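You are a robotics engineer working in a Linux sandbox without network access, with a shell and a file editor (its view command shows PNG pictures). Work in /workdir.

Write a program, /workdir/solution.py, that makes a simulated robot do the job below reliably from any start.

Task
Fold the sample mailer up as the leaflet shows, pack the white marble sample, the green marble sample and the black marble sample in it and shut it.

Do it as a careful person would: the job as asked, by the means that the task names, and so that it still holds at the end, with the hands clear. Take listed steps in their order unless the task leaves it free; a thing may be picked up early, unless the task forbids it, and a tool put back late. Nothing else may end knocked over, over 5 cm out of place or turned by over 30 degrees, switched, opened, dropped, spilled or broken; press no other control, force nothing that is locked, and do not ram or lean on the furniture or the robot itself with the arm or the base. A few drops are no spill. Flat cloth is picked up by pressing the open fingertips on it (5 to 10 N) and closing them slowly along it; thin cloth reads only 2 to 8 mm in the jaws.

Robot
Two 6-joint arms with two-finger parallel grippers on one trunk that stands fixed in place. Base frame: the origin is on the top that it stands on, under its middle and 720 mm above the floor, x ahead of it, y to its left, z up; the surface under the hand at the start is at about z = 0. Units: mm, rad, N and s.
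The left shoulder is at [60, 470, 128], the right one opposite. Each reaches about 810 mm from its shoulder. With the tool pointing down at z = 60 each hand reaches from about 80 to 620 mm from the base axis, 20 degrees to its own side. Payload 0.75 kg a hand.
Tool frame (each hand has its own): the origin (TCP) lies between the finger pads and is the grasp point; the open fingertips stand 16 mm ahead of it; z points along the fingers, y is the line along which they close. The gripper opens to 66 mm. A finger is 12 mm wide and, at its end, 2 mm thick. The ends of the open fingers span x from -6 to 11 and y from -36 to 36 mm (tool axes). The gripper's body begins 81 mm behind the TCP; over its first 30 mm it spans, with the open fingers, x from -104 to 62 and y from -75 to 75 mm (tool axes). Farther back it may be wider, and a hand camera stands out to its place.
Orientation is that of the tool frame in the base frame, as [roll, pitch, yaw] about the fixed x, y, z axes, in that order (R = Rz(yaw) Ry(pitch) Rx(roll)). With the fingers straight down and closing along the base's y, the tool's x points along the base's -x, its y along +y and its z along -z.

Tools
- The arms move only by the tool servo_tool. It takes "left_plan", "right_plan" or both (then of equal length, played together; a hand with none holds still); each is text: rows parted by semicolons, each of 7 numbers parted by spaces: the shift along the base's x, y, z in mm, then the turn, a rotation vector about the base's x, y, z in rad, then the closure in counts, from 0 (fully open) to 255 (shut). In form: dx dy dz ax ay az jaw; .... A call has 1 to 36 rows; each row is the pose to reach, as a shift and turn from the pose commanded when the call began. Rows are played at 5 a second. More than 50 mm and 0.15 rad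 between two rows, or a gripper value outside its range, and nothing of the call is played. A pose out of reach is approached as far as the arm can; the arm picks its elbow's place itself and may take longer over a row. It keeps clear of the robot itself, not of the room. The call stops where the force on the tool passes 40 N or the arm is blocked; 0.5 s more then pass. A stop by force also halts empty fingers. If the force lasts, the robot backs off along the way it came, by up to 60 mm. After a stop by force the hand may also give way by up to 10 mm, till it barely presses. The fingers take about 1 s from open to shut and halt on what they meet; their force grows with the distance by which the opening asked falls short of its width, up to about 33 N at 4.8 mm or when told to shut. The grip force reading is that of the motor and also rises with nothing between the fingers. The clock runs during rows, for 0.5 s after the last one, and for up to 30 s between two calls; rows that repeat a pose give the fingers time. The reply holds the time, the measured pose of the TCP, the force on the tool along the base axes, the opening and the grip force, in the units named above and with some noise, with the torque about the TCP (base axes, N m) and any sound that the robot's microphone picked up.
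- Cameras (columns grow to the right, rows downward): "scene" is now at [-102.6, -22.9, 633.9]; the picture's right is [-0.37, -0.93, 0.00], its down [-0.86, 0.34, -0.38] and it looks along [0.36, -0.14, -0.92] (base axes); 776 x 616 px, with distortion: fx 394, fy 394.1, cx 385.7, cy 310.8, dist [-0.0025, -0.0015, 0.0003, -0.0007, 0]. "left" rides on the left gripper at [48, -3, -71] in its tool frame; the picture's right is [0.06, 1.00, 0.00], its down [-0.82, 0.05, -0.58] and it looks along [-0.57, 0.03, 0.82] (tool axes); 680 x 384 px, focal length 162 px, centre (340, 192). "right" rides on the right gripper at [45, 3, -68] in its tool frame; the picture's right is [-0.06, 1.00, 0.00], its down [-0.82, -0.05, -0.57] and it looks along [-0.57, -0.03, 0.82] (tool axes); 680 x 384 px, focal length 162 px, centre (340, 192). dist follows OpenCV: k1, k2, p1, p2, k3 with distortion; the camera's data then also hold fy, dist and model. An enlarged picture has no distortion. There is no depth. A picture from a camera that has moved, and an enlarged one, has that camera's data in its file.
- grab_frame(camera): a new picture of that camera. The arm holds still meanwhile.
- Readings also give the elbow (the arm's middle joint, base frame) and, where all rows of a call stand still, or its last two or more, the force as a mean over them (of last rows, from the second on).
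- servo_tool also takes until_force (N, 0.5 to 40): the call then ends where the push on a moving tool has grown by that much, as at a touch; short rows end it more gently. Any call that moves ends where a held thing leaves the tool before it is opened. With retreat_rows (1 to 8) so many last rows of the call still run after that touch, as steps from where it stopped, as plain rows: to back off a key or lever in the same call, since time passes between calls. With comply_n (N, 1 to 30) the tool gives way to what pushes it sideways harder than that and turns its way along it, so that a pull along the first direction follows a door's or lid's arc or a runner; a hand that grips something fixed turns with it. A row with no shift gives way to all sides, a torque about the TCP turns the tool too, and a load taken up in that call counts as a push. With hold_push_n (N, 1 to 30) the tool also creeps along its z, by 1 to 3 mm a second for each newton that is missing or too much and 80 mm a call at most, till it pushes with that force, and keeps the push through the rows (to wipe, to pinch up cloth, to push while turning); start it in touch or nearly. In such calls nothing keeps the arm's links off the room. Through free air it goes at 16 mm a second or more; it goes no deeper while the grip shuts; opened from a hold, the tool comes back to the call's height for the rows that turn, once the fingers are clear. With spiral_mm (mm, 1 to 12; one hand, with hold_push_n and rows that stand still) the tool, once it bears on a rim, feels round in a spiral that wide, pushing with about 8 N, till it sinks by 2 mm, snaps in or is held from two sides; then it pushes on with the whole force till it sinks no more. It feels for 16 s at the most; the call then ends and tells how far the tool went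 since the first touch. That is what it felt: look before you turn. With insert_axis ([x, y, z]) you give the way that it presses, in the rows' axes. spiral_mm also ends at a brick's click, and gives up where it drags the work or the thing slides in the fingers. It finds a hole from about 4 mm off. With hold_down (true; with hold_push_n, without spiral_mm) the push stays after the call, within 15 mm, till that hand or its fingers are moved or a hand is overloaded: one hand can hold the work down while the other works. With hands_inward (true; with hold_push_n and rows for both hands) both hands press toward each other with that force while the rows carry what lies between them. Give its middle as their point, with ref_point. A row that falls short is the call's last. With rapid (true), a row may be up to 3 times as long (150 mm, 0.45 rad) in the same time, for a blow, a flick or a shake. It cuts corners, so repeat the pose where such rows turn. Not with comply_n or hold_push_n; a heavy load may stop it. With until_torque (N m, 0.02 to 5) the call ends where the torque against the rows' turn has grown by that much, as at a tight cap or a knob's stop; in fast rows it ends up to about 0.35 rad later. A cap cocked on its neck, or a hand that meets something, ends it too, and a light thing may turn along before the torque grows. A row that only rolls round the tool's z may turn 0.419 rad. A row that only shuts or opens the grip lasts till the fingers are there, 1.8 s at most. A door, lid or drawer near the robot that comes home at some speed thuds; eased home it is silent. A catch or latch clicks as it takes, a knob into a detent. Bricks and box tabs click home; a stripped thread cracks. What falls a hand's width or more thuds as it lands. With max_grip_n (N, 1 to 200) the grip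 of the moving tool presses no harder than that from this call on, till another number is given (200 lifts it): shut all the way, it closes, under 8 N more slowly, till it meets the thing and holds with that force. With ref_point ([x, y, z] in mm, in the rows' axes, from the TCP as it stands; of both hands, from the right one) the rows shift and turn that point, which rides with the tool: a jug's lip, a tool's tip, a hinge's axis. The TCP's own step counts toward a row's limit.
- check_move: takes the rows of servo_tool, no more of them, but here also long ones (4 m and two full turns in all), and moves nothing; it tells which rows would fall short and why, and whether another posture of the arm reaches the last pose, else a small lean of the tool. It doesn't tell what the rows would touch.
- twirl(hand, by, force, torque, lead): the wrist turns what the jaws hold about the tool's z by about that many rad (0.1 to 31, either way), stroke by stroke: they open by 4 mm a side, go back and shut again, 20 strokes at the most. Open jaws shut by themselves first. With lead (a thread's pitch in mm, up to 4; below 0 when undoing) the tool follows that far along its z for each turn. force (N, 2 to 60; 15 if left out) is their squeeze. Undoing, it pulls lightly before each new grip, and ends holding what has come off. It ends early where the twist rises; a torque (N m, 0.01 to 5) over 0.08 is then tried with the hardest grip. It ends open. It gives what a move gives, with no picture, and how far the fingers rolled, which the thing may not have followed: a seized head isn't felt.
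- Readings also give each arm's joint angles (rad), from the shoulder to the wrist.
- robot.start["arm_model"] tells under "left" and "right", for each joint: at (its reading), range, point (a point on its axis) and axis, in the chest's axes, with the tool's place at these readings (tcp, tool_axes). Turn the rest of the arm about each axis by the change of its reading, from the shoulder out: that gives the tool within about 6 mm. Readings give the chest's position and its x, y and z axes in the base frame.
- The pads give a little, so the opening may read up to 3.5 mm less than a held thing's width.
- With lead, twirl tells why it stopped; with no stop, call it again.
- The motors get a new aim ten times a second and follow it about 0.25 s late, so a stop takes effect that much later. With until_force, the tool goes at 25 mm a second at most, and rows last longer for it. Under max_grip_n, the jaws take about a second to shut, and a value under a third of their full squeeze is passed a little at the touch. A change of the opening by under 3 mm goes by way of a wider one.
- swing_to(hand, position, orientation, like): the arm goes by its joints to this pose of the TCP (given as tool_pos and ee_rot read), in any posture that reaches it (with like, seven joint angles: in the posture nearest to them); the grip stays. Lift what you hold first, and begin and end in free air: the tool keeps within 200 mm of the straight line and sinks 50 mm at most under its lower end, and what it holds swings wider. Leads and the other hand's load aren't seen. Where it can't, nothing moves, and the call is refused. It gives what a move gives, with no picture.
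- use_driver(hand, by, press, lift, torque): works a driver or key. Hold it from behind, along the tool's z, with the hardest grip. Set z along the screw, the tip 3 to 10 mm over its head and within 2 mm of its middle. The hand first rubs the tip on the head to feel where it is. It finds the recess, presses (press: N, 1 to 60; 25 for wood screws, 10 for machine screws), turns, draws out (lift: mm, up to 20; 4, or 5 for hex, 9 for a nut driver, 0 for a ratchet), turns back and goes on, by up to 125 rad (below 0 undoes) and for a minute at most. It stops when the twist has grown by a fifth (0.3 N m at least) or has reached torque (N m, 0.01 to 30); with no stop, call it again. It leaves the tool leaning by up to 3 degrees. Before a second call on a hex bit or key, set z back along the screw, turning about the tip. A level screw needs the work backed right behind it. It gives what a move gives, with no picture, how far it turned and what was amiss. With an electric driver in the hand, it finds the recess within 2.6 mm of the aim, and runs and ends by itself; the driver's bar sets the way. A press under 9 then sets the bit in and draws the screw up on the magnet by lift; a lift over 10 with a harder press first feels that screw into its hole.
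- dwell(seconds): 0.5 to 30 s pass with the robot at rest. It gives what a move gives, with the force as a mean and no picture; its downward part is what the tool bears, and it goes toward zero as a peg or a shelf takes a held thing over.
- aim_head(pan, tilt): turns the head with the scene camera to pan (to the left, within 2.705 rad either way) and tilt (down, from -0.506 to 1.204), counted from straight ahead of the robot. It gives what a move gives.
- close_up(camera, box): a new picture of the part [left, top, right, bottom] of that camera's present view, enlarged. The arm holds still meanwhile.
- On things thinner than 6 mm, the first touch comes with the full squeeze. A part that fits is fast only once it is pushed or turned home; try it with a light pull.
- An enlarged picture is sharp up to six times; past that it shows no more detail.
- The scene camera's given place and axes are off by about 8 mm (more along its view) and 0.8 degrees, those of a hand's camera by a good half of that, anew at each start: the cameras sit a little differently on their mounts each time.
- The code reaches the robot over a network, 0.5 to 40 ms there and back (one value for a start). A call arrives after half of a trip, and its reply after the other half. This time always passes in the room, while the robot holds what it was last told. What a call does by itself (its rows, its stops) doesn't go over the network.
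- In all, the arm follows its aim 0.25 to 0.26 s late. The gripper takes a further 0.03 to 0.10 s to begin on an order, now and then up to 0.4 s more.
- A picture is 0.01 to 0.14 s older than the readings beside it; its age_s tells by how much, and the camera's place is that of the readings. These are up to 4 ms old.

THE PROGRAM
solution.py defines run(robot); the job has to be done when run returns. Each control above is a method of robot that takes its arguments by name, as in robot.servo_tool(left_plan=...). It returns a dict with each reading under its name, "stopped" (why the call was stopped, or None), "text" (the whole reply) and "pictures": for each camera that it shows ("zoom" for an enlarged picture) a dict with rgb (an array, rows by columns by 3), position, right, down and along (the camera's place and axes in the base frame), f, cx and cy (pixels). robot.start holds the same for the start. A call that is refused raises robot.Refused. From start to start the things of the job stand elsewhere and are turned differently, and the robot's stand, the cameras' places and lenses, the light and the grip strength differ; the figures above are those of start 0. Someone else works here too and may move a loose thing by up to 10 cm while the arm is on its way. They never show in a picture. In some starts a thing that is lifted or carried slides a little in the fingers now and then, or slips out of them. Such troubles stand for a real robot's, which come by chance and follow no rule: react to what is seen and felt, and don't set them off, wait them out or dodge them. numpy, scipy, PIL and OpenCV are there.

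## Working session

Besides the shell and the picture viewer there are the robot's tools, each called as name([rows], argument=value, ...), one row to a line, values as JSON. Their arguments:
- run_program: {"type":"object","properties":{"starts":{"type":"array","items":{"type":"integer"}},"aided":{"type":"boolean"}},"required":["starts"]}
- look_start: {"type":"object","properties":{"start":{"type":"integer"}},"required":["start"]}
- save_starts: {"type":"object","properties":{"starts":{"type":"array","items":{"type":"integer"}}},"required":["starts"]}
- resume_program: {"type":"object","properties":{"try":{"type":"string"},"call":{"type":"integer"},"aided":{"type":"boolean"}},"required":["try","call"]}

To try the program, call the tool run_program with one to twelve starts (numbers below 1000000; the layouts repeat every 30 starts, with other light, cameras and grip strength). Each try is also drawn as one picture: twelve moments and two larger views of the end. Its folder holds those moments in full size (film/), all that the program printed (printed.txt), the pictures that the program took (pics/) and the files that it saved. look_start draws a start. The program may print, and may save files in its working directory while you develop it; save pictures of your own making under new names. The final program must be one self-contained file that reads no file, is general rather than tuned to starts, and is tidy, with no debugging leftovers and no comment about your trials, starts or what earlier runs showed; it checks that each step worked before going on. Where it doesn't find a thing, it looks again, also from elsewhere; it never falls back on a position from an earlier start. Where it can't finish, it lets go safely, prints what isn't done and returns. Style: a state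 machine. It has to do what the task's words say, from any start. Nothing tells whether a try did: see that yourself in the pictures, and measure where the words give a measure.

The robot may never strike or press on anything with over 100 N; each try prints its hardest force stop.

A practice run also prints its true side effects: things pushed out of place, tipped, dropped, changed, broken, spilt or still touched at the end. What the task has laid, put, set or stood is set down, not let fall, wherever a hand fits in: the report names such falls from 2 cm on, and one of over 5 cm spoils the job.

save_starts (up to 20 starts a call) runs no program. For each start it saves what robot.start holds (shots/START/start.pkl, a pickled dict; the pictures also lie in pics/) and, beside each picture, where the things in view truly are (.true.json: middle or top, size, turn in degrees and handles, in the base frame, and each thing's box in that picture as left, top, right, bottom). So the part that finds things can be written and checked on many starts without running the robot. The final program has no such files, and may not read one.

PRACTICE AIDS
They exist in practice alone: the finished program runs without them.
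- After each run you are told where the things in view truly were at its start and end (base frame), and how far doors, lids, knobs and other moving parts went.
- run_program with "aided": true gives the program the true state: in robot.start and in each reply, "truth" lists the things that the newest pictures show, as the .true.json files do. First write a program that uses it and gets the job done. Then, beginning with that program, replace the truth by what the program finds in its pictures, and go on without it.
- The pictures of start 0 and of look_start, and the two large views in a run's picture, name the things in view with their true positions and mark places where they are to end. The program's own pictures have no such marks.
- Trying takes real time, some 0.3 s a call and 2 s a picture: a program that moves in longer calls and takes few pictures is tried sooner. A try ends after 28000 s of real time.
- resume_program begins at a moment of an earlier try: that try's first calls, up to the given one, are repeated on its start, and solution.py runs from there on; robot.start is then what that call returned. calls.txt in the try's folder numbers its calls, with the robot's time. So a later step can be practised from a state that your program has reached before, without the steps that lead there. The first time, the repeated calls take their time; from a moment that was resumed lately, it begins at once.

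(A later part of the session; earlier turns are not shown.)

```bash
cd /workdir; wc -l src/*; cat src/g_job.py
```

```text
  415 src/a_base.py
  114 src/b_shape.py
  137 src/c_cameras.py
  221 src/d_seeing.py
  114 src/e_room.py
  146 src/f_moves.py
  670 src/g_job.py
 1817 total


# ---------------------------------------------------------------- the job

COLOURS = ('white', 'green', 'black')
PLACES_IN_MAILER = (-27, 27, 0)
EARS = [hand + end for hand in HANDS for end in (' front ear', ' back ear')]
WINGS = [hand + ' wing' for hand in HANDS]
SWINGS = {'front': (0, 88), 'back': (0, 96), 'lid': (-20, 96), 'tuck': (-8, 100), 'ear': (-24, 96), 'wing': (0, 108),
          'outer': (0, 92), 'top': (0, 92), 'inner': (0, 100)}
SIGHTS = [((40, 110, 90), 0, -90, -90), ((30, 20, 70), 5, -10, -90), ((-20, 30, 70), 40, 0, -90),
          ((85, 60, 70), 35, 30, -150), ((35, 30, 90), 30, -90, -90), ((10, 20, 70), 35, -130, -30),
          ((70, 20, 70), 40, -180, -90), ((110, 10, 90), 10, -150, 0), ((50, 130, 60), 40, -30, -90)]


def all_but(samples, colour):
    return [frame for name, frame in samples.items() if name != colour]


class Job:
    """The state machine. Each state looks whether its step is done; if not, it works at it and is entered again."""

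    def __init__(self, robot):
        self.body = Body(robot)
        self.arms, self.eyes = self.body.arms, Eyes(self.body)
        self.mailer = self.room = self.spots = self.wall_place = self.side_place = self.carried = None
        self.calibrated, self.bent, self.clicked = set(), set(), set()
        self.packed, self.packing, self.filled = [], None, 0.
        self.states = [(self.survey, 3, 'finding the mailer and the samples'),
                       (self.clear_table, 18, 'making room for the mailer'),
                       (self.fetch_blank, 9, 'sliding the blank between the arms'),
                       (self.calibrate_arms, 4, 'calibrating the arms'),
                       (self.front_wall, 6, 'raising the front wall'),
                       (self.back_wall, 7, 'raising the back wall'),
                       (self.turn_mailer, 5, 'turning the mailer square'),
                       (self.ears, 6, 'folding the ears in'),
                       (self.side_walls, 7, 'rolling and locking the side walls'),
                       (self.pack, 12, 'packing the samples'),
                       (self.tuck_flap, 3, 'bending the tuck flap'),
                       (self.lid, 5, 'shutting the lid')]

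    def run(self):
        for index, (state, tries, _) in enumerate(self.states):
            trouble = 'it did not take'
            for _ in range(tries + 1):
                try:
                    if state():
                        break
                except Failed as failure:
                    trouble = failure
                    self.let_go()
            else:
                self.let_go()
                print('Not done: %s (%s).' % ('; '.join(step[2] for step in self.states[index:]), trouble))
                return
        print('The mailer is folded, packed and shut.')

    # ------------------------------------------------------------ helpers

    def move(self, **manner):
        self.body.move(self.mailer.frame, **manner)

    def travel(self, height, **poses):
        self.body.travel(self.mailer.frame, height, **poses)

    def here(self, hand):
        return self.mailer.frame.local(self.arms[hand].goal.at)

    def go_home(self, *hands, height=120):
        self.body.travel(height=height, exact=False, **{hand: HOME[hand] for hand in hands or HANDS})

    def let_go(self):
        """Put back what is carried, open the fingers and take the hands away."""
        for hand, arm in self.arms.items():
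            steps = [lambda: self.body.move(linger=2, squeeze=200, **{hand: Pose(arm.at, gap=min(OPEN, arm.gap + 18))}),
                     lambda: self.body.draw_back(hand, 60),
                     lambda: self.body.move(**{hand: Pose((*arm.at[:2], max(arm.at[2], 130)))}),
                     lambda: self.go_home(hand, height=160), lambda: self.body.swing(hand, HOME[hand])]
            if self.carried and self.carried[0] == hand:
                steps.insert(0, lambda: self.set_down(*self.carried, 95))
            for step in steps if norm(arm.at - HOME[hand].at) > 30 else []:
                try:
                    step()
                except Failed:
                    continue
        self.carried = None

    def look(self, *creases):
        """Find the mailer and the angles of the named creases, and return all its angles."""
        creases = {name: SWINGS[name.split()[-1]] for name in creases}
        mailer = self.mailer
        for pan in (0, *Eyes.PANS):
            around = mailer.frame.world(block(-150, 290, -235, 235))
            mailer, bare = fit_mailer(self.eyes.close_chart(np.vstack([around, *mailer.solids()]), 1.25, pan),
                                      mailer, creases, 4)
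            if bare < 1500:
                self.mailer = mailer
                return mailer.angles
            mailer = search_mailer(self.eyes.overview(pan), self.mailer, range(-180, 180, 6))
        raise Failed('the mailer is not to be seen')

    def look_by_hand(self, hand, creases):
        """Measure creases that do not show from above with a hand's camera, from where that hand is."""
        around = self.mailer.frame.world(block(-260, 260, -520, 160) * (1, SIDE[hand], 1))
        self.mailer.angles = fit_mailer(self.eyes.hand_chart(hand, around, 2), self.mailer, creases)[0].angles

    def expect(self, angles):
        self.mailer.angles.update(angles)

    def check_pinch(self, hand, what):
        if not 1 < self.arms[hand].gap < 6:
            raise Failed('the %s hand has no hold on the %s' % (hand, what))

    def hold_down(self, hand, u, v, axes, force, height=70):
        """Press the mailer to the table with the shut fingertips."""
        self.travel(height, **{hand: Pose((u, v, CARD + 12), axes, SHUT)})
        self.move(step=5, **{hand: Pose((u, v, CARD + 3))})
        self.body.touch_down(hand)
        self.body.press(hand, force)

    def release(self, hand):
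        """Leave a hold made by hold_down."""
        self.body.lift(6, hand)
        self.body.draw_back(hand, 30)

    def slide(self, goal, grips, axes):
        """Slide the mailer to the goal under shut fingertips."""
        start = self.mailer.frame
        self.travel(70, **{hand: Pose(grip + 18 * UP, axes(hand, start), SHUT) for hand, grip in grips.items()})
        self.body.touch_down(*grips)
        steps = 1 + int(max(norm(goal.world(grip) - start.world(grip)) for grip in grips.values()) / 35)
        for frame in between(start, goal, steps)[1:]:
            self.mailer.frame = frame
            self.body.rub(9, **{hand: Pose(frame.world(grip), frame.axes @ axes(hand, frame))
                                for hand, grip in grips.items()})
        self.body.lift(20, *grips)

    # ------------------------------------------------------------ samples

    def look_closely(self, hand, colour, frame, within):
        """Where the hand's camera finds the sample that should lie at the frame."""
        chart = self.eyes.hand_chart(hand, frame.world(block(-85, 85, -85, 85)), 1.5)
        for fit, found, seen in find_samples(chart, 5, 0 if hand in self.calibrated else 6):
            seen = Frame(seen.x, seen.y, frame.yaw + wrap(seen.yaw - frame.yaw, 180))
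            if fit > (.62 if found == colour else .8) and seen.near(frame, within, 20):
                return seen
        raise Failed('the %s sample is not where it was seen' % colour)

    def pick(self, hand, colour, frame, grip, others):
        """Take up a sample, looking at it twice on the way down."""
        body, arm = self.body, self.arms[hand]
        body.travel(frame, 70, exact=False, **{hand: short_of(Pose(grip.at, grip.axes, opening_for(frame, others)), 58)})
        seen = self.look_closely(hand, colour, frame, 50)
        if hand not in self.calibrated and not seen.near(frame, 12):
            self.go_home(hand)
            if self.eyes.samples([colour])[colour].near(frame, 5):
                arm.adopt(frame.origin - seen.origin)
            raise Failed('the cameras do not agree on the %s sample' % colour)
        body.move(seen, step=12, **{hand: above(grip, 26)})
        frame = self.look_closely(hand, colour, seen, 12)
        body.move(frame, **{hand: above(grip, 22)})
        body.settle(hand, within=2)
        body.move(frame, step=6, **{hand: above(grip, 2)})
        body.touch_down(hand)
        body.lift(4, hand)
        body.move(linger=5, **{hand: Pose(gap=SHUT)})
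        if not 29 < arm.gap < 38:
            raise Failed('the fingers missed the %s sample' % colour)
        self.carried = hand, frame, grip

    def check_hold(self, hand):
        if self.arms[hand].gap < 25:
            self.carried = None
            raise Failed('the sample slipped out of the fingers')

    def set_down(self, hand, frame, grip, height, gap=50):
        """Carry the sample over the height to the frame, set it down by touch and open the fingers."""
        self.check_hold(hand)
        self.body.travel(frame, height, exact=False, **{hand: above(grip, height - grip.at[2])})
        self.check_hold(hand)
        self.body.move(frame, step=14, **{hand: above(grip, 12)})
        self.body.settle(hand)
        self.check_hold(hand)
        self.body.touch_down(hand)
        self.body.move(linger=3, **{hand: [Pose(self.arms[hand].at), Pose(gap=gap)]})
        self.carried = None
        self.body.move(step=14, **{hand: Pose(self.arms[hand].goal.at + 24 * UP)})

    def parked(self, frame):
        return any(frame.near(spot, 22) and abs(wrap(frame.yaw - spot.yaw, 180)) < 25 for spot in self.spots)

    def strain(self, hand, frame, grip):
        pose = grip.after(HOME[hand], frame)
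        return max(self.room.strain(self.arms[hand], each) for each in (pose, short_of(pose, 58)))

    def park(self, colour, samples):
        """Move a sample to a free parking spot or, if the left hand cannot do that, into the left hand's reach."""
        others = all_but(samples, colour)
        spot = max(self.spots, key=lambda each: min([45] + [norm(each.origin - other.origin) for other in others]))
        choices = []
        for hand in HANDS:
            for frame in (samples[colour], samples[colour].moved((0, 0, 180))):
                for pitch in (7, -7, 20, -20, 32, -32):
                    to_spot = hand == 'left' and self.strain(hand, spot, sample_grip(pitch)) < 10
                    choices += [(self.strain(hand, frame, sample_grip(pitch, bank)) + .3 * abs(pitch - 3)
                                 + .8 * abs(bank) + 14 * (not to_spot), hand, frame, pitch, bank, to_spot)
                                for bank in (0, 9, -9)]
        _, hand, frame, pitch, bank, to_spot = min(choices, key=lambda choice: choice[0])
        self.pick(hand, colour, frame, sample_grip(pitch, bank), others)
        grip, middle = sample_grip(pitch), self.room.middle(others)
        if to_spot:
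            self.body.travel(Frame(190, 170, spot.yaw), 42, exact=False, **{hand: above(grip, 37)})
        else:
            spot = min((middle.moved((0, 0, frame.yaw + yaw)) for yaw in range(-60, 61, 20)),
                       key=lambda each: self.strain(hand, each, grip) + .1 * abs(each.yaw - frame.yaw))
        self.set_down(hand, spot, grip, 42)
        self.go_home(hand)

    # ------------------------------------------------------------ states

    def survey(self):
        for hand in HANDS:
            self.body.swing(hand, HOME[hand])
        chart = self.eyes.overview()
        self.mailer = search_mailer(chart, Mailer(Frame()), range(-180, 180, 6))
        self.look()
        samples = [frame.world(SAMPLE) for frame in self.eyes.samples(COLOURS).values()]
        self.room = Room(chart, self.mailer.solids() + samples, self.arms)
        self.spots = self.room.parking()
        self.wall_place = self.room.place_for(ROOM_FOR_WALLS, Frame(200, 0, 38),
                                              (range(-16, 17, 8), range(-48, 9, 8), (-4, 0, 4)))
        self.side_place = self.room.place_for(ROOM_FOR_SIDES, Frame(215, 0, 0),
                                              (range(-20, 21, 5), range(-30, 21, 10), [0]))
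        return True

    def clear_table(self):
        samples = self.eyes.samples(COLOURS)
        waiting = [colour for colour in COLOURS if not self.parked(samples[colour])]
        if waiting:
            self.park(max(waiting, key=lambda colour: (opening_for(samples[colour], all_but(samples, colour)),
                                                       samples[colour].y)), samples)
        return not waiting

    def fetch_blank(self):
        self.look()
        if self.mailer.frame.near(self.wall_place, 10, 4):
            return True
        goal = self.room.way_for_blank(self.arms, self.mailer.frame, self.wall_place)
        grips = grips_for(self.arms, self.mailer.frame, goal)
        if not grips:
            raise Failed('the blank is out of reach')
        self.slide(goal, grips, lambda hand, frame: frame.axes.T @ DOWN)
        self.go_home(*grips, height=60)

    def calibrate_arms(self):
        """Show each hand's camera the flat blank from several poses, and learn the arm's errors from that."""
        self.look()
        blank = self.mailer.frame = self.eyes.level(self.mailer.frame)
        for hand in [hand for hand in HANDS if hand not in self.calibrated]:
            arm, sightings, miss = self.arms[hand], [], np.inf
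            for at, lean, roll, toward in SIGHTS:
                pose = Pose(beside(hand, *at), from_side(hand, lean, roll, toward), OPEN)
                self.body.move(step=45, turn_step=7, linger=1,
                               **{hand: self.body.route(hand, Frame(blank.x, blank.y), pose, 0)})
                picture = self.body.picture(hand)
                view, agree = place_camera(hand_view(arm, picture), blank)
                if agree > 70:
                    sightings.append(sighting(arm, View(picture), view))
                    miss = calibrate(arm, sightings)
                    arm.goal = Pose(arm.at, arm.axes, OPEN)
            self.go_home(hand, height=90)
            if len(sightings) < 6 or miss > 1.5:
                raise Failed('the %s camera\'s views of the blank do not agree' % hand)
            self.calibrated.add(hand)
        return True

    def front_wall(self):
        """Pry the front wall up, then bend it well past upright so that it springs back to about upright."""
        angle = self.look('front')['front']
        if angle > 55 and 'front' in self.bent:
            return True
        self.hold_down('left', 0 if angle < 22 else 20, -50, leaning(35, 205), 15 if angle < 22 else 12)
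        wall = Crease(-WALL_U, -55, 0)
        if angle < 22:
            lever = Lever(self.body, self.mailer.frame, 'right', wall, leaning(56, 0))
            lever.pry_up(-FRONT_U - WALL_U, 10, 44, 78)
            lever.follow([(44, 60), (44, 40), (75, 35)], step=12)
< truncated lines 297-395 >
...r: [Pose(self.here(holder) + beside(holder, 0, v, z))
                              for v, z in ((0, 0), (0, 15), (25, 45), (55, 75), (190, 80))]})
        self.go_home()

    def bend_ear(self, hand, end, angle):
        """Come in past the tip of an ear that stands at the angle, and sweep it round its crease."""
        start, last = ear_pose(hand, end, angle), 141 - end
        start.at[0] = end * (WALL_U + 19 - 56 * sin(angle))
        self.travel(70, **{hand: Pose(start.at + beside(hand, 0, 35, 0), start.axes, SHUT)})
        self.move(step=12, **{hand: start})
        if norm(self.arms[hand].at - self.arms[hand].goal.at) > 9:
            raise Failed('the %s hand ran into an ear' % hand)
        self.move(step=10, **{hand: [ear_pose(hand, end, a, 1) for a in np.linspace(angle, last, 14)]})
        self.body.wait(5)
        self.move(step=12, **{hand: [ear_pose(hand, end, a) for a in sweep(last, 60, 5)]
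                              + [Pose(ear_pose(hand, end, 60).at + beside(hand, 0, 45, 30))]})

    def side_walls(self):
        """Raise a side wall, roll it over the ears and press its tabs into their slots."""
        panels = [hand + part for hand in HANDS if hand not in self.clicked for part in (' outer', ' top', ' inner')]
        angles = self.look('back', *panels, *(hand + ' outer' for hand in self.clicked))
        self.clicked = {hand for hand in self.clicked if angles[hand + ' outer'] > 75}
        if len(self.clicked) == 2:
            return True
        hand = 'left' if 'right' in self.clicked else 'right'
        holder, flat = OTHER[hand], angles[hand + ' outer'] < 25
        curled = not flat and angles[hand + ' top'] + angles[hand + ' inner'] > 70
        if self.recentre():
            return False
        if flat or self.clicked:
            self.grip_front_wall(holder)
        if flat:
            self.raise_side(hand)
        if self.clicked:
            self.roll_side(hand, curled)
            self.lock_side(hand)
        elif not flat:
            self.grip_tuck_flap(holder, angles['back'])
            self.roll_side(hand, curled)
            self.free_tuck_flap(holder)
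            self.grip_front_wall(holder)
            self.lock_side(hand)
        self.free_front_wall(holder)
        self.go_home()

    def recentre(self):
        """If the mailer has strayed from its place, draw it back by its front wall. Returns whether it had."""
        if self.mailer.frame.near(self.side_place, 25, 8):
            return False
        hand = min(HANDS, key=lambda each: self.strain(each, self.mailer.frame, front_wall_pose(each)))
        self.grip_front_wall(hand)
        self.mailer.frame = self.side_place
        self.move(step=10, turn_step=2, linger=1, **{hand: front_wall_pose(hand)})
        self.free_front_wall(hand)
        self.go_home(hand)
        return True

    def grip_front_wall(self, hand):
        around = front_wall_pose(hand, -5, 40)
        self.travel(90, **{hand: short_of(around, 50)})
        self.move(step=12, **{hand: around})
        self.move(step=3, linger=3, **{hand: [front_wall_pose(hand, 0, 12), Pose(gap=SHUT)]})
        self.check_pinch(hand, 'front wall')

    def free_front_wall(self, hand):
        self.move(step=2, linger=1, **{hand: [front_wall_pose(hand)]
                                       + [front_wall_pose(hand, 1.5, gap) for gap in (0, 6, 10, 15, 22, 36)]})
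        self.body.draw_back(hand, 55)

    def grip_tuck_flap(self, hand, angle):
        """Take the top of the leaning back wall and lid and pull them upright, again if the mailer slides along."""
        wall = Crease(WALL_U, SIDE[hand] * 48, 180)

        def pose(a, gap, force=0, aside=0):
            return Pose(wall.point(TUCK_U - WALL_U + 22, a) + beside(hand, 0, aside, 0),
                        rot_y(90 - a) @ from_side(hand, 30, 90), gap, -force * wall.along(a))

        self.travel(150, **{hand: pose(angle, 60, aside=110)})
        self.move(step=15, **{hand: pose(angle, 60)})
        self.move(linger=3, **{hand: [pose(angle, gap) for gap in (45, 30, 20, 10, 0)]})
        self.check_pinch(hand, 'tuck flap')
        self.move(**{hand: pose(angle, SHUT, 6)})
        self.expect({'back': 86})
        for _ in range(4):
            before = self.mailer.frame
            self.move(step=5, linger=1, **{hand: pose(90, SHUT, 8)})
            self.look('back', OTHER[hand] + ' outer')
            if self.mailer.frame.near(before, 5):
                break

    def free_tuck_flap(self, hand):
        self.move(linger=1, **{hand: [Pose(gap=gap) for gap in (0, 6, 10, 15, 22, 36, 50)]})
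        self.move(**{hand: [Pose(self.here(hand) + beside(hand, u, 110, z)) for u, z in ((0, 0), (-80, -60))]})

    def raise_side(self, hand):
        """Tip the mailer a little by its front wall, slip a finger under the side flap and raise that."""
        holder, length = OTHER[hand], EDGE_V - WALL_V
        lever = Lever(self.body, self.mailer.frame, hand, Crease(-30, SIDE[hand] * WALL_V, -90 * SIDE[hand]),
                      from_side(hand, 56, 0), brace=0)
        level = Pose(self.here(holder), from_side(holder, 16, 90))
        pivot, tilt = beside(holder, 0, WALL_V, 0), rot_x(6 * SIDE[hand])
        self.travel(60, **{hand: lever.pose(length + 14, 4)})
        self.move(turn_step=2, linger=1, **{holder: Pose(pivot + tilt @ (level.at - pivot), tilt @ level.axes)})
        lever.follow([(length - 18, 4)], step=8)
        self.move(turn_step=3, **{holder: level})
        self.body.press(holder, 12)
        lever.follow([(np.interp(a, (4, 32), (length - 18, 64)), a, 0, 1) for a in sweep(4, 88, 12)], step=8)
        self.body.wait(3)
        lever.follow([(64, a) for a in (70, 55, 40, 30)] + [(length + 20, 28)], step=14)
        self.expect({hand + ' outer': 44})

    def roll_side(self, hand, curled):
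        """Push the raised side upright and roll its inner half over the ears. It may be curled from a former try."""
        crease = Crease(0, WALL_V, -90)
        if curled:
            way = [straddle(hand, *crease.point(radius, a, -3)[1:] + OPEN * vec(-cos(lean), sin(lean)), lean, OPEN)
                   for a, radius, lean in ((20, 80, 48), (35, 46, 48), (50, 42, 48), (65, 42, 44), (78, 42, 38), (88, 42, 28))]
            self.travel(90, **{hand: way[0]})
            self.move(step=8, **{hand: way})
        else:
            self.travel(70, **{hand: straddle(hand, 235, 70, 20, SHUT)})
            self.move(step=14, **{hand: [straddle(hand, *crease.point(radius, a, -3)[1:], 22, gap) for a, radius, gap in (
                (15, 140, 0), (18, 120, 0), (35, 115, 0), (50, 110, 20), (65, 106, 45), (80, 106, 66), (90, 106, 66))]})
        self.move(step=8, **{hand: [rolling_pose(hand, a) for a in range(100 if curled else 10, 131, 10)]})

    def lock_side(self, hand):
        """Pinch the rolled wall together and stroke its inner half down until its tabs click home."""
        def pinch(z, gap, force=0):
            return Pose(beside(hand, -15, 85, z), from_side(hand, 0, 180), gap, -force * UP)

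        self.move(step=8, **{hand: [rolling_pose(hand, a) for a in sweep(130, 160, 8)]})
        self.body.heard = ''
        for _ in range(6):
            self.move(step=2, linger=5, squeeze=18, **{hand: pinch(20, SHUT)})
            self.move(linger=1, **{hand: pinch(20, 16)})
            self.move(linger=4, squeeze=7, **{hand: pinch(20, SHUT)})
            self.move(step=2, linger=1, **{hand: [pinch(19, SHUT, 6), pinch(16, SHUT, 10)]})
            self.move(linger=3, **{hand: pinch(18, 20)})
            if 'click' in self.body.heard:
                self.clicked.add(hand)
                break
        self.move(linger=1, squeeze=200, **{hand: pinch(18, 32)})
        self.move(**{hand: pinch(80, 32)})
        self.expect({hand + ' outer': 90, hand + ' top': 82, hand + ' inner': 98, 'front': 88,
                     hand + ' front ear': 90, hand + ' back ear': 90})

    def pack(self):
        """Lay two samples in, push them apart, and lay the third between them."""
        self.look('back')
        filled = self.eyes.grey_area(self.mailer.frame.world(block(-48, 48, -76, 76) + 19 * UP))
        if self.packing and filled > self.filled + 900:
            self.packed.append(self.packing)
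        self.packing, self.filled = None, filled
        waiting = [colour for colour in COLOURS if colour not in self.packed]
        if not waiting:
            return True
        if self.recentre():
            return False
        samples = self.eyes.samples(waiting)
        colour = max(waiting, key=lambda each: (opening_for(samples[each], all_but(samples, each)), samples[each].x))
        if not self.parked(samples[colour]):
            return self.park(colour, samples)
        frame, grip = samples[colour], sample_grip()
        frame = Frame(frame.x, frame.y, 90 + wrap(frame.yaw - 90, 180))
        self.pick('left', colour, frame, grip, all_but(samples, colour))
        self.packing = colour
        self.travel(42, exact=False, left=Pose((-10, 160, 42), grip.axes))
        place = Frame(*self.mailer.frame.world((3, PLACES_IN_MAILER[len(self.packed)], 0))[:2], self.mailer.frame.yaw)
        self.set_down('left', place, above(grip, CARD), 82, 41)
        if len(self.packed) == 1:
            self.move(linger=3, left=Pose((1, 0, 30), gap=SHUT))
            self.move(step=8, linger=2, left=[Pose((2, 0, 9))] + [Pose(gap=gap) for gap in (15, 25, 35, 43, 50)])
            self.move(linger=1, left=Pose(gap=42))
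        self.move(left=Pose(self.here('left') * (0, 1, 0) + (-8, 0, 90)))
        self.go_home('left')

    def grip_wing(self, hand, angle, lid_at):
        self.travel(170, **{hand: short_of(wing_pose(hand, angle, 44, lid_at), 50)})
        self.move(step=12, **{hand: wing_pose(hand, angle, 44, lid_at)})
        self.move(step=1, linger=3, **{hand: wing_pose(hand, angle, SHUT)})
        self.check_pinch(hand, 'wing')

    def free_wing(self, hand, angle):
        self.move(linger=3, **{hand: wing_pose(hand, angle, 24)})
        self.body.draw_back(hand, 60)

    def lid_at(self):
        """How far back the open lid stands at the height of its wings."""
        return WALL_U + 58 * cos(self.mailer.angles['back']) + 62 * cos(self.mailer.angles['back'] + self.mailer.angles['lid'])

    def tuck_flap(self):
        """Break the tuck flap's crease while the other hand holds the lid by a wing."""
        angles = self.look('lid', 'tuck', *WINGS)
        if angles['tuck'] > 33:
            return True
        if self.recentre():
            return False
        crease = Crease(LID_AT, 55, 180, RIM_Z + LID_LENGTH)

        def pose(a, gap, aside=0):
            return Pose(crease.point(26, 90 + a) + (0, aside, 0), rot_y(-a) @ from_side('left', 80, 90), gap)

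        wing, tuck = max(angles['right wing'], 0), max(angles['tuck'] - 5, 0)
        self.grip_wing('right', wing, self.lid_at())
        self.travel(190, left=pose(tuck, 50, 85))
        self.move(step=15, left=pose(tuck, 50))
        self.move(linger=4, left=Pose(gap=SHUT))
        self.check_pinch('left', 'tuck flap')
        self.move(step=6, left=[pose(a, SHUT) for a in sweep(tuck, 105, 10)])
        self.move(left=[pose(a, SHUT) for a in sweep(105, 60, 3)])
        self.move(linger=3, left=Pose(gap=24))
        self.move(left=pose(60, 24, 95))
        self.expect({'tuck': 47})
        self.free_wing('right', wing)
        self.go_home(height=170)

    def lid(self):
        """Fold the wings in, bring the lid down with its tuck flap inside the front wall, and press it home."""
        angles = self.look('lid', 'tuck', *WINGS)
        if angles['lid'] > 35:
            angles = self.look_from_side()
        if angles['back'] + angles['lid'] > 174:
            return True
        if angles['lid'] > 35:
            self.close_lid(angles['back'] + angles['lid'] - 90)
            return False
        if self.recentre():
            return False
        pinched = max(angles[wing] for wing in WINGS) < 70
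        if pinched:
            self.grip_wing('right', angles['right wing'], self.lid_at())
            self.grip_wing('left', angles['left wing'], LID_AT)
            self.move(**{hand: [wing_pose(hand, a, SHUT) for a in sweep(angles[hand + ' wing'], 55, 4)] for hand in HANDS})
            for hand in HANDS:
                self.move(**{hand: [wing_pose(hand, a, SHUT) for a in (*sweep(55, 104, 4), *sweep(104, 55, 4))]})
        for hand in ('right', 'left'):
            if pinched:
                self.free_wing(hand, 55)
            self.fold_wing_flat(hand, LID_AT if pinched or hand == 'left' else self.lid_at())
        self.free_lid('right')
        self.close_lid(0)

    def fold_wing_flat(self, hand, lid_at):
        """Slide the open fingers over the lid's edge, so that they fold its wing nearly flat against it."""
        self.travel(135, **{hand: fork_pose(hand, lid_at - 9, 135, 40)})
        self.move(step=8, **{hand: fork_pose(hand, lid_at - 9, 48, 40)})
        self.move(step=1, linger=2, **{hand: fork_pose(hand, 52, 48, 17)})
        self.expect({hand + ' wing': 94})

    def free_lid(self, hand):
        self.move(step=1, linger=2, **{hand: fork_pose(hand, 48, 48, 44)})
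        self.move(step=10, **{hand: fork_pose(hand, 48, 135, 44)})

    def close_lid(self, lid):
        """Catch the lid and its tuck flap between the right hand's fingers and steer the flap into the mailer."""
        def follow(*stages):
            self.move(step=6, right=[closing_pose('right', *stage) for stage in stages])

        self.travel(215 if lid < 35 else 160, right=above(closing_pose('right', lid, 42, 32, 16), 12))
        follow((lid, 42, 32, 16), (lid, 65, 34, 8), (lid, 85, 36, 4), (lid, 100, 38, 2))
        if lid < 35:
            self.free_lid('left')
            self.go_home('left', height=135)
        follow(*((a, np.interp(a, (36, 56, 63, 73), (104, 110, 111, 108)), np.interp(a, (63, 73), (38, 32)))
                 for a in sweep(lid, 73, int(73 - lid) // 7 + 2)))
        last, axes = self.arms['right'].goal, from_side('right', 20, -90)
        on_lid = self.here('right') + last.gap / 2 * vec(cos(closing_lean(73)), 0, sin(closing_lean(73)))
        self.move(step=5, right=[Pose(on_lid - (OPEN / 2, 0, 3), axes, OPEN), Pose((-53, -8, 68), push=-3 * UP),
                                 Pose((-53, -8, 62), push=-5 * UP)])
        self.body.wait(8)
        self.move(step=4, right=Pose((-53, -8, 85)))
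        self.move(right=Pose((-53, -60, 150)))
        self.expect({'lid': 180 - self.mailer.angles['back'], 'tuck': 88})
        self.go_home('right', height=150)

    def look_from_side(self):
        """Measure a lowered lid with the left hand's camera; from above, shut and ajar look alike."""
        self.travel(170, left=Pose((0, 170, 170), from_side('left', 60, 90), OPEN))
        self.look_by_hand('left', {'lid': (32, 100), 'tuck': (40, 100)})
        self.go_home('left', height=170)
        return self.mailer.angles


def run(robot):
    Job(robot).run()
```

```bash
cd /workdir; sed -n 290,400p src/g_job.py
```

```text
            lever = Lever(self.body, self.mailer.frame, 'right', wall, leaning(40, 0), SHUT, 0)
            self.travel(70, right=lever.pose(80, 12))
            lever.follow([(46, 12)] + [(44, a) for a in sweep(12, 150, 14)] + [(44, 159, 0, 2)], step=12)
            self.body.wait(5)
            lever.follow([(44, a) for a in sweep(159, 45, 8)] + [(80, 35)], step=12)
            self.bent.add('front')
            self.expect({'front': 88})
        self.release('left')
        self.go_home()

    def back_wall(self):
        """Lift the back wall by the tuck flap, then bend it well past upright from behind."""
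        angle = self.look('back')['back']
        if angle > 68:
            return True
        if not self.mailer.frame.near(self.wall_place, 40, 12):
            return self.slide_by_sides(self.wall_place)
        if angle < 35:
            self.lift_back_wall()
        else:
            self.bend_back_wall()
        self.go_home()

    def lift_back_wall(self):
        wall, tuck = Crease(WALL_U, 30, 180), Crease(TUCK_U, 30, 180)
        self.hold_down('right', 160, 5, leaning(30, 60, 180), 16, 90)
        lever = Lever(self.body, self.mailer.frame, 'left', tuck, leaning(56, 180))
        lever.pry_up(TUCK[0][0] - TUCK_U, 11, 28, 30)
        lever.gap = SHUT
        lever.follow([(28, 30)], step=8, linger=3)
        self.check_pinch('left', 'tuck flap')
        radius = norm((self.mailer.frame.local(self.arms['left'].at) - lever.offset - tuck.at)[::2]) + 3

        def lifting(a):
            bend = np.clip(a, 34, 102)
            return Pose(wall.point(TUCK_U - WALL_U, a) + radius * tuck.along(max(bend, a)) + lever.offset,
                        leaning(90 - bend, 180), SHUT, wall.facing(a))

        self.release('right')
        self.hold_down('right', -12, -138, leaning(38, 90, 180), 20, 90)
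        self.move(step=12, left=[lifting(a) for a in sweep(0, 110, 8)])
        self.body.wait(2)
        self.move(step=12, left=[lifting(a) for a in sweep(110, 60, 6)])
        self.move(linger=2, left=Pose(gap=40))
        self.body.draw_back('left', 45)
        self.move(left=Pose((230, 170, 190)))
        self.expect({'back': 52})
        self.release('right')

    def bend_back_wall(self):
        wall = Crease(WALL_U, 0, 180)

        def pushing(a, force=0):
            return Pose(wall.point(46, a, -2), leaning(np.interp(a, (70, 125), (66, 30)), 180), SHUT,
                        force * wall.facing(a))

        self.hold_down('right', -12, -138, leaning(38, 90, 180), 20, 90)
        self.travel(170, left=Pose((260, 0, 150), leaning(50, 180), SHUT))
        self.move(left=[Pose((225, 0, 45), leaning(66, 180)), Pose((110, 0, 45))])
        self.move(step=10, linger=1, left=[pushing(a) for a in range(55, 131, 15)] + [pushing(140, 3), pushing(148, 8)])
        self.body.wait(5)
        self.move(step=10, left=[pushing(a) for a in range(140, 64, -15)] + [Pose((150, 0, 50))])
        self.expect({'back': 82})
        self.release('right')
        self.move(left=[Pose((190, 30, 70)), Pose((170, 200, 100), leaning(30, 180))])

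    def slide_by_sides(self, goal):
        """Slide the mailer by its two side flaps."""
        self.slide(goal, {hand: beside(hand, -15, 182, 0) for hand in HANDS}, lambda hand, frame: from_side(hand, 10, 0))
        self.go_home()

    def turn_mailer(self):
        self.look('back', *EARS)
        if self.mailer.frame.near(self.side_place, 8, 3):
            return True
        self.slide_by_sides(self.side_place)

    def ears(self):
        """Bend the ears of one side far in, while the other hand holds the base down."""
        angles = self.look('back', *EARS)
        flat = [name for name in EARS if angles[name] < 60]
        if not flat:
            return True
        if not self.mailer.frame.near(self.side_place, 25, 8):
            return self.slide_by_sides(self.side_place)
        hand = flat[0].split()[0]
        holder, axes = OTHER[hand], from_side(OTHER[hand], 16, 180)
        self.travel(85, **{holder: Pose(beside(holder, -13, 190, 85), axes, SHUT)})
        self.hold_down(holder, -13, SIDE[holder] * 25, axes, 14, 85)
        for name, end, first in ((hand + ' front ear', -1, -30), (hand + ' back ear', 1, -20)):
            if name in flat:
                self.bend_ear(hand, end, min(first, angles[name]))
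                self.expect({name: 78})
                if end < 0:
                    self.move(**{hand: Pose(beside(hand, 0, 160, 190), from_side(hand, 48, 145))})
                    self.look_by_hand(hand, {name: (-80, 96)})
        self.move(**{holder: [Pose(self.here(holder) + beside(holder, 0, v, z))
                              for v, z in ((0, 0), (0, 15), (25, 45), (55, 75), (190, 80))]})
        self.go_home()

    def bend_ear(self, hand, end, angle):
        """Come in past the tip of an ear that stands at the angle, and sweep it round its crease."""
        start, last = ear_pose(hand, end, angle), 141 - end
        start.at[0] = end * (WALL_U + 19 - 56 * sin(angle))
        self.travel(70, **{hand: Pose(start.at + beside(hand, 0, 35, 0), start.axes, SHUT)})
        self.move(step=12, **{hand: start})
        if norm(self.arms[hand].at - self.arms[hand].goal.at) > 9:
            raise Failed('the %s hand ran into an ear' % hand)
        self.move(step=10, **{hand: [ear_pose(hand, end, a, 1) for a in np.linspace(angle, last, 14)]})
        self.body.wait(5)
        self.move(step=12, **{hand: [ear_pose(hand, end, a) for a in sweep(last, 60, 5)]
```

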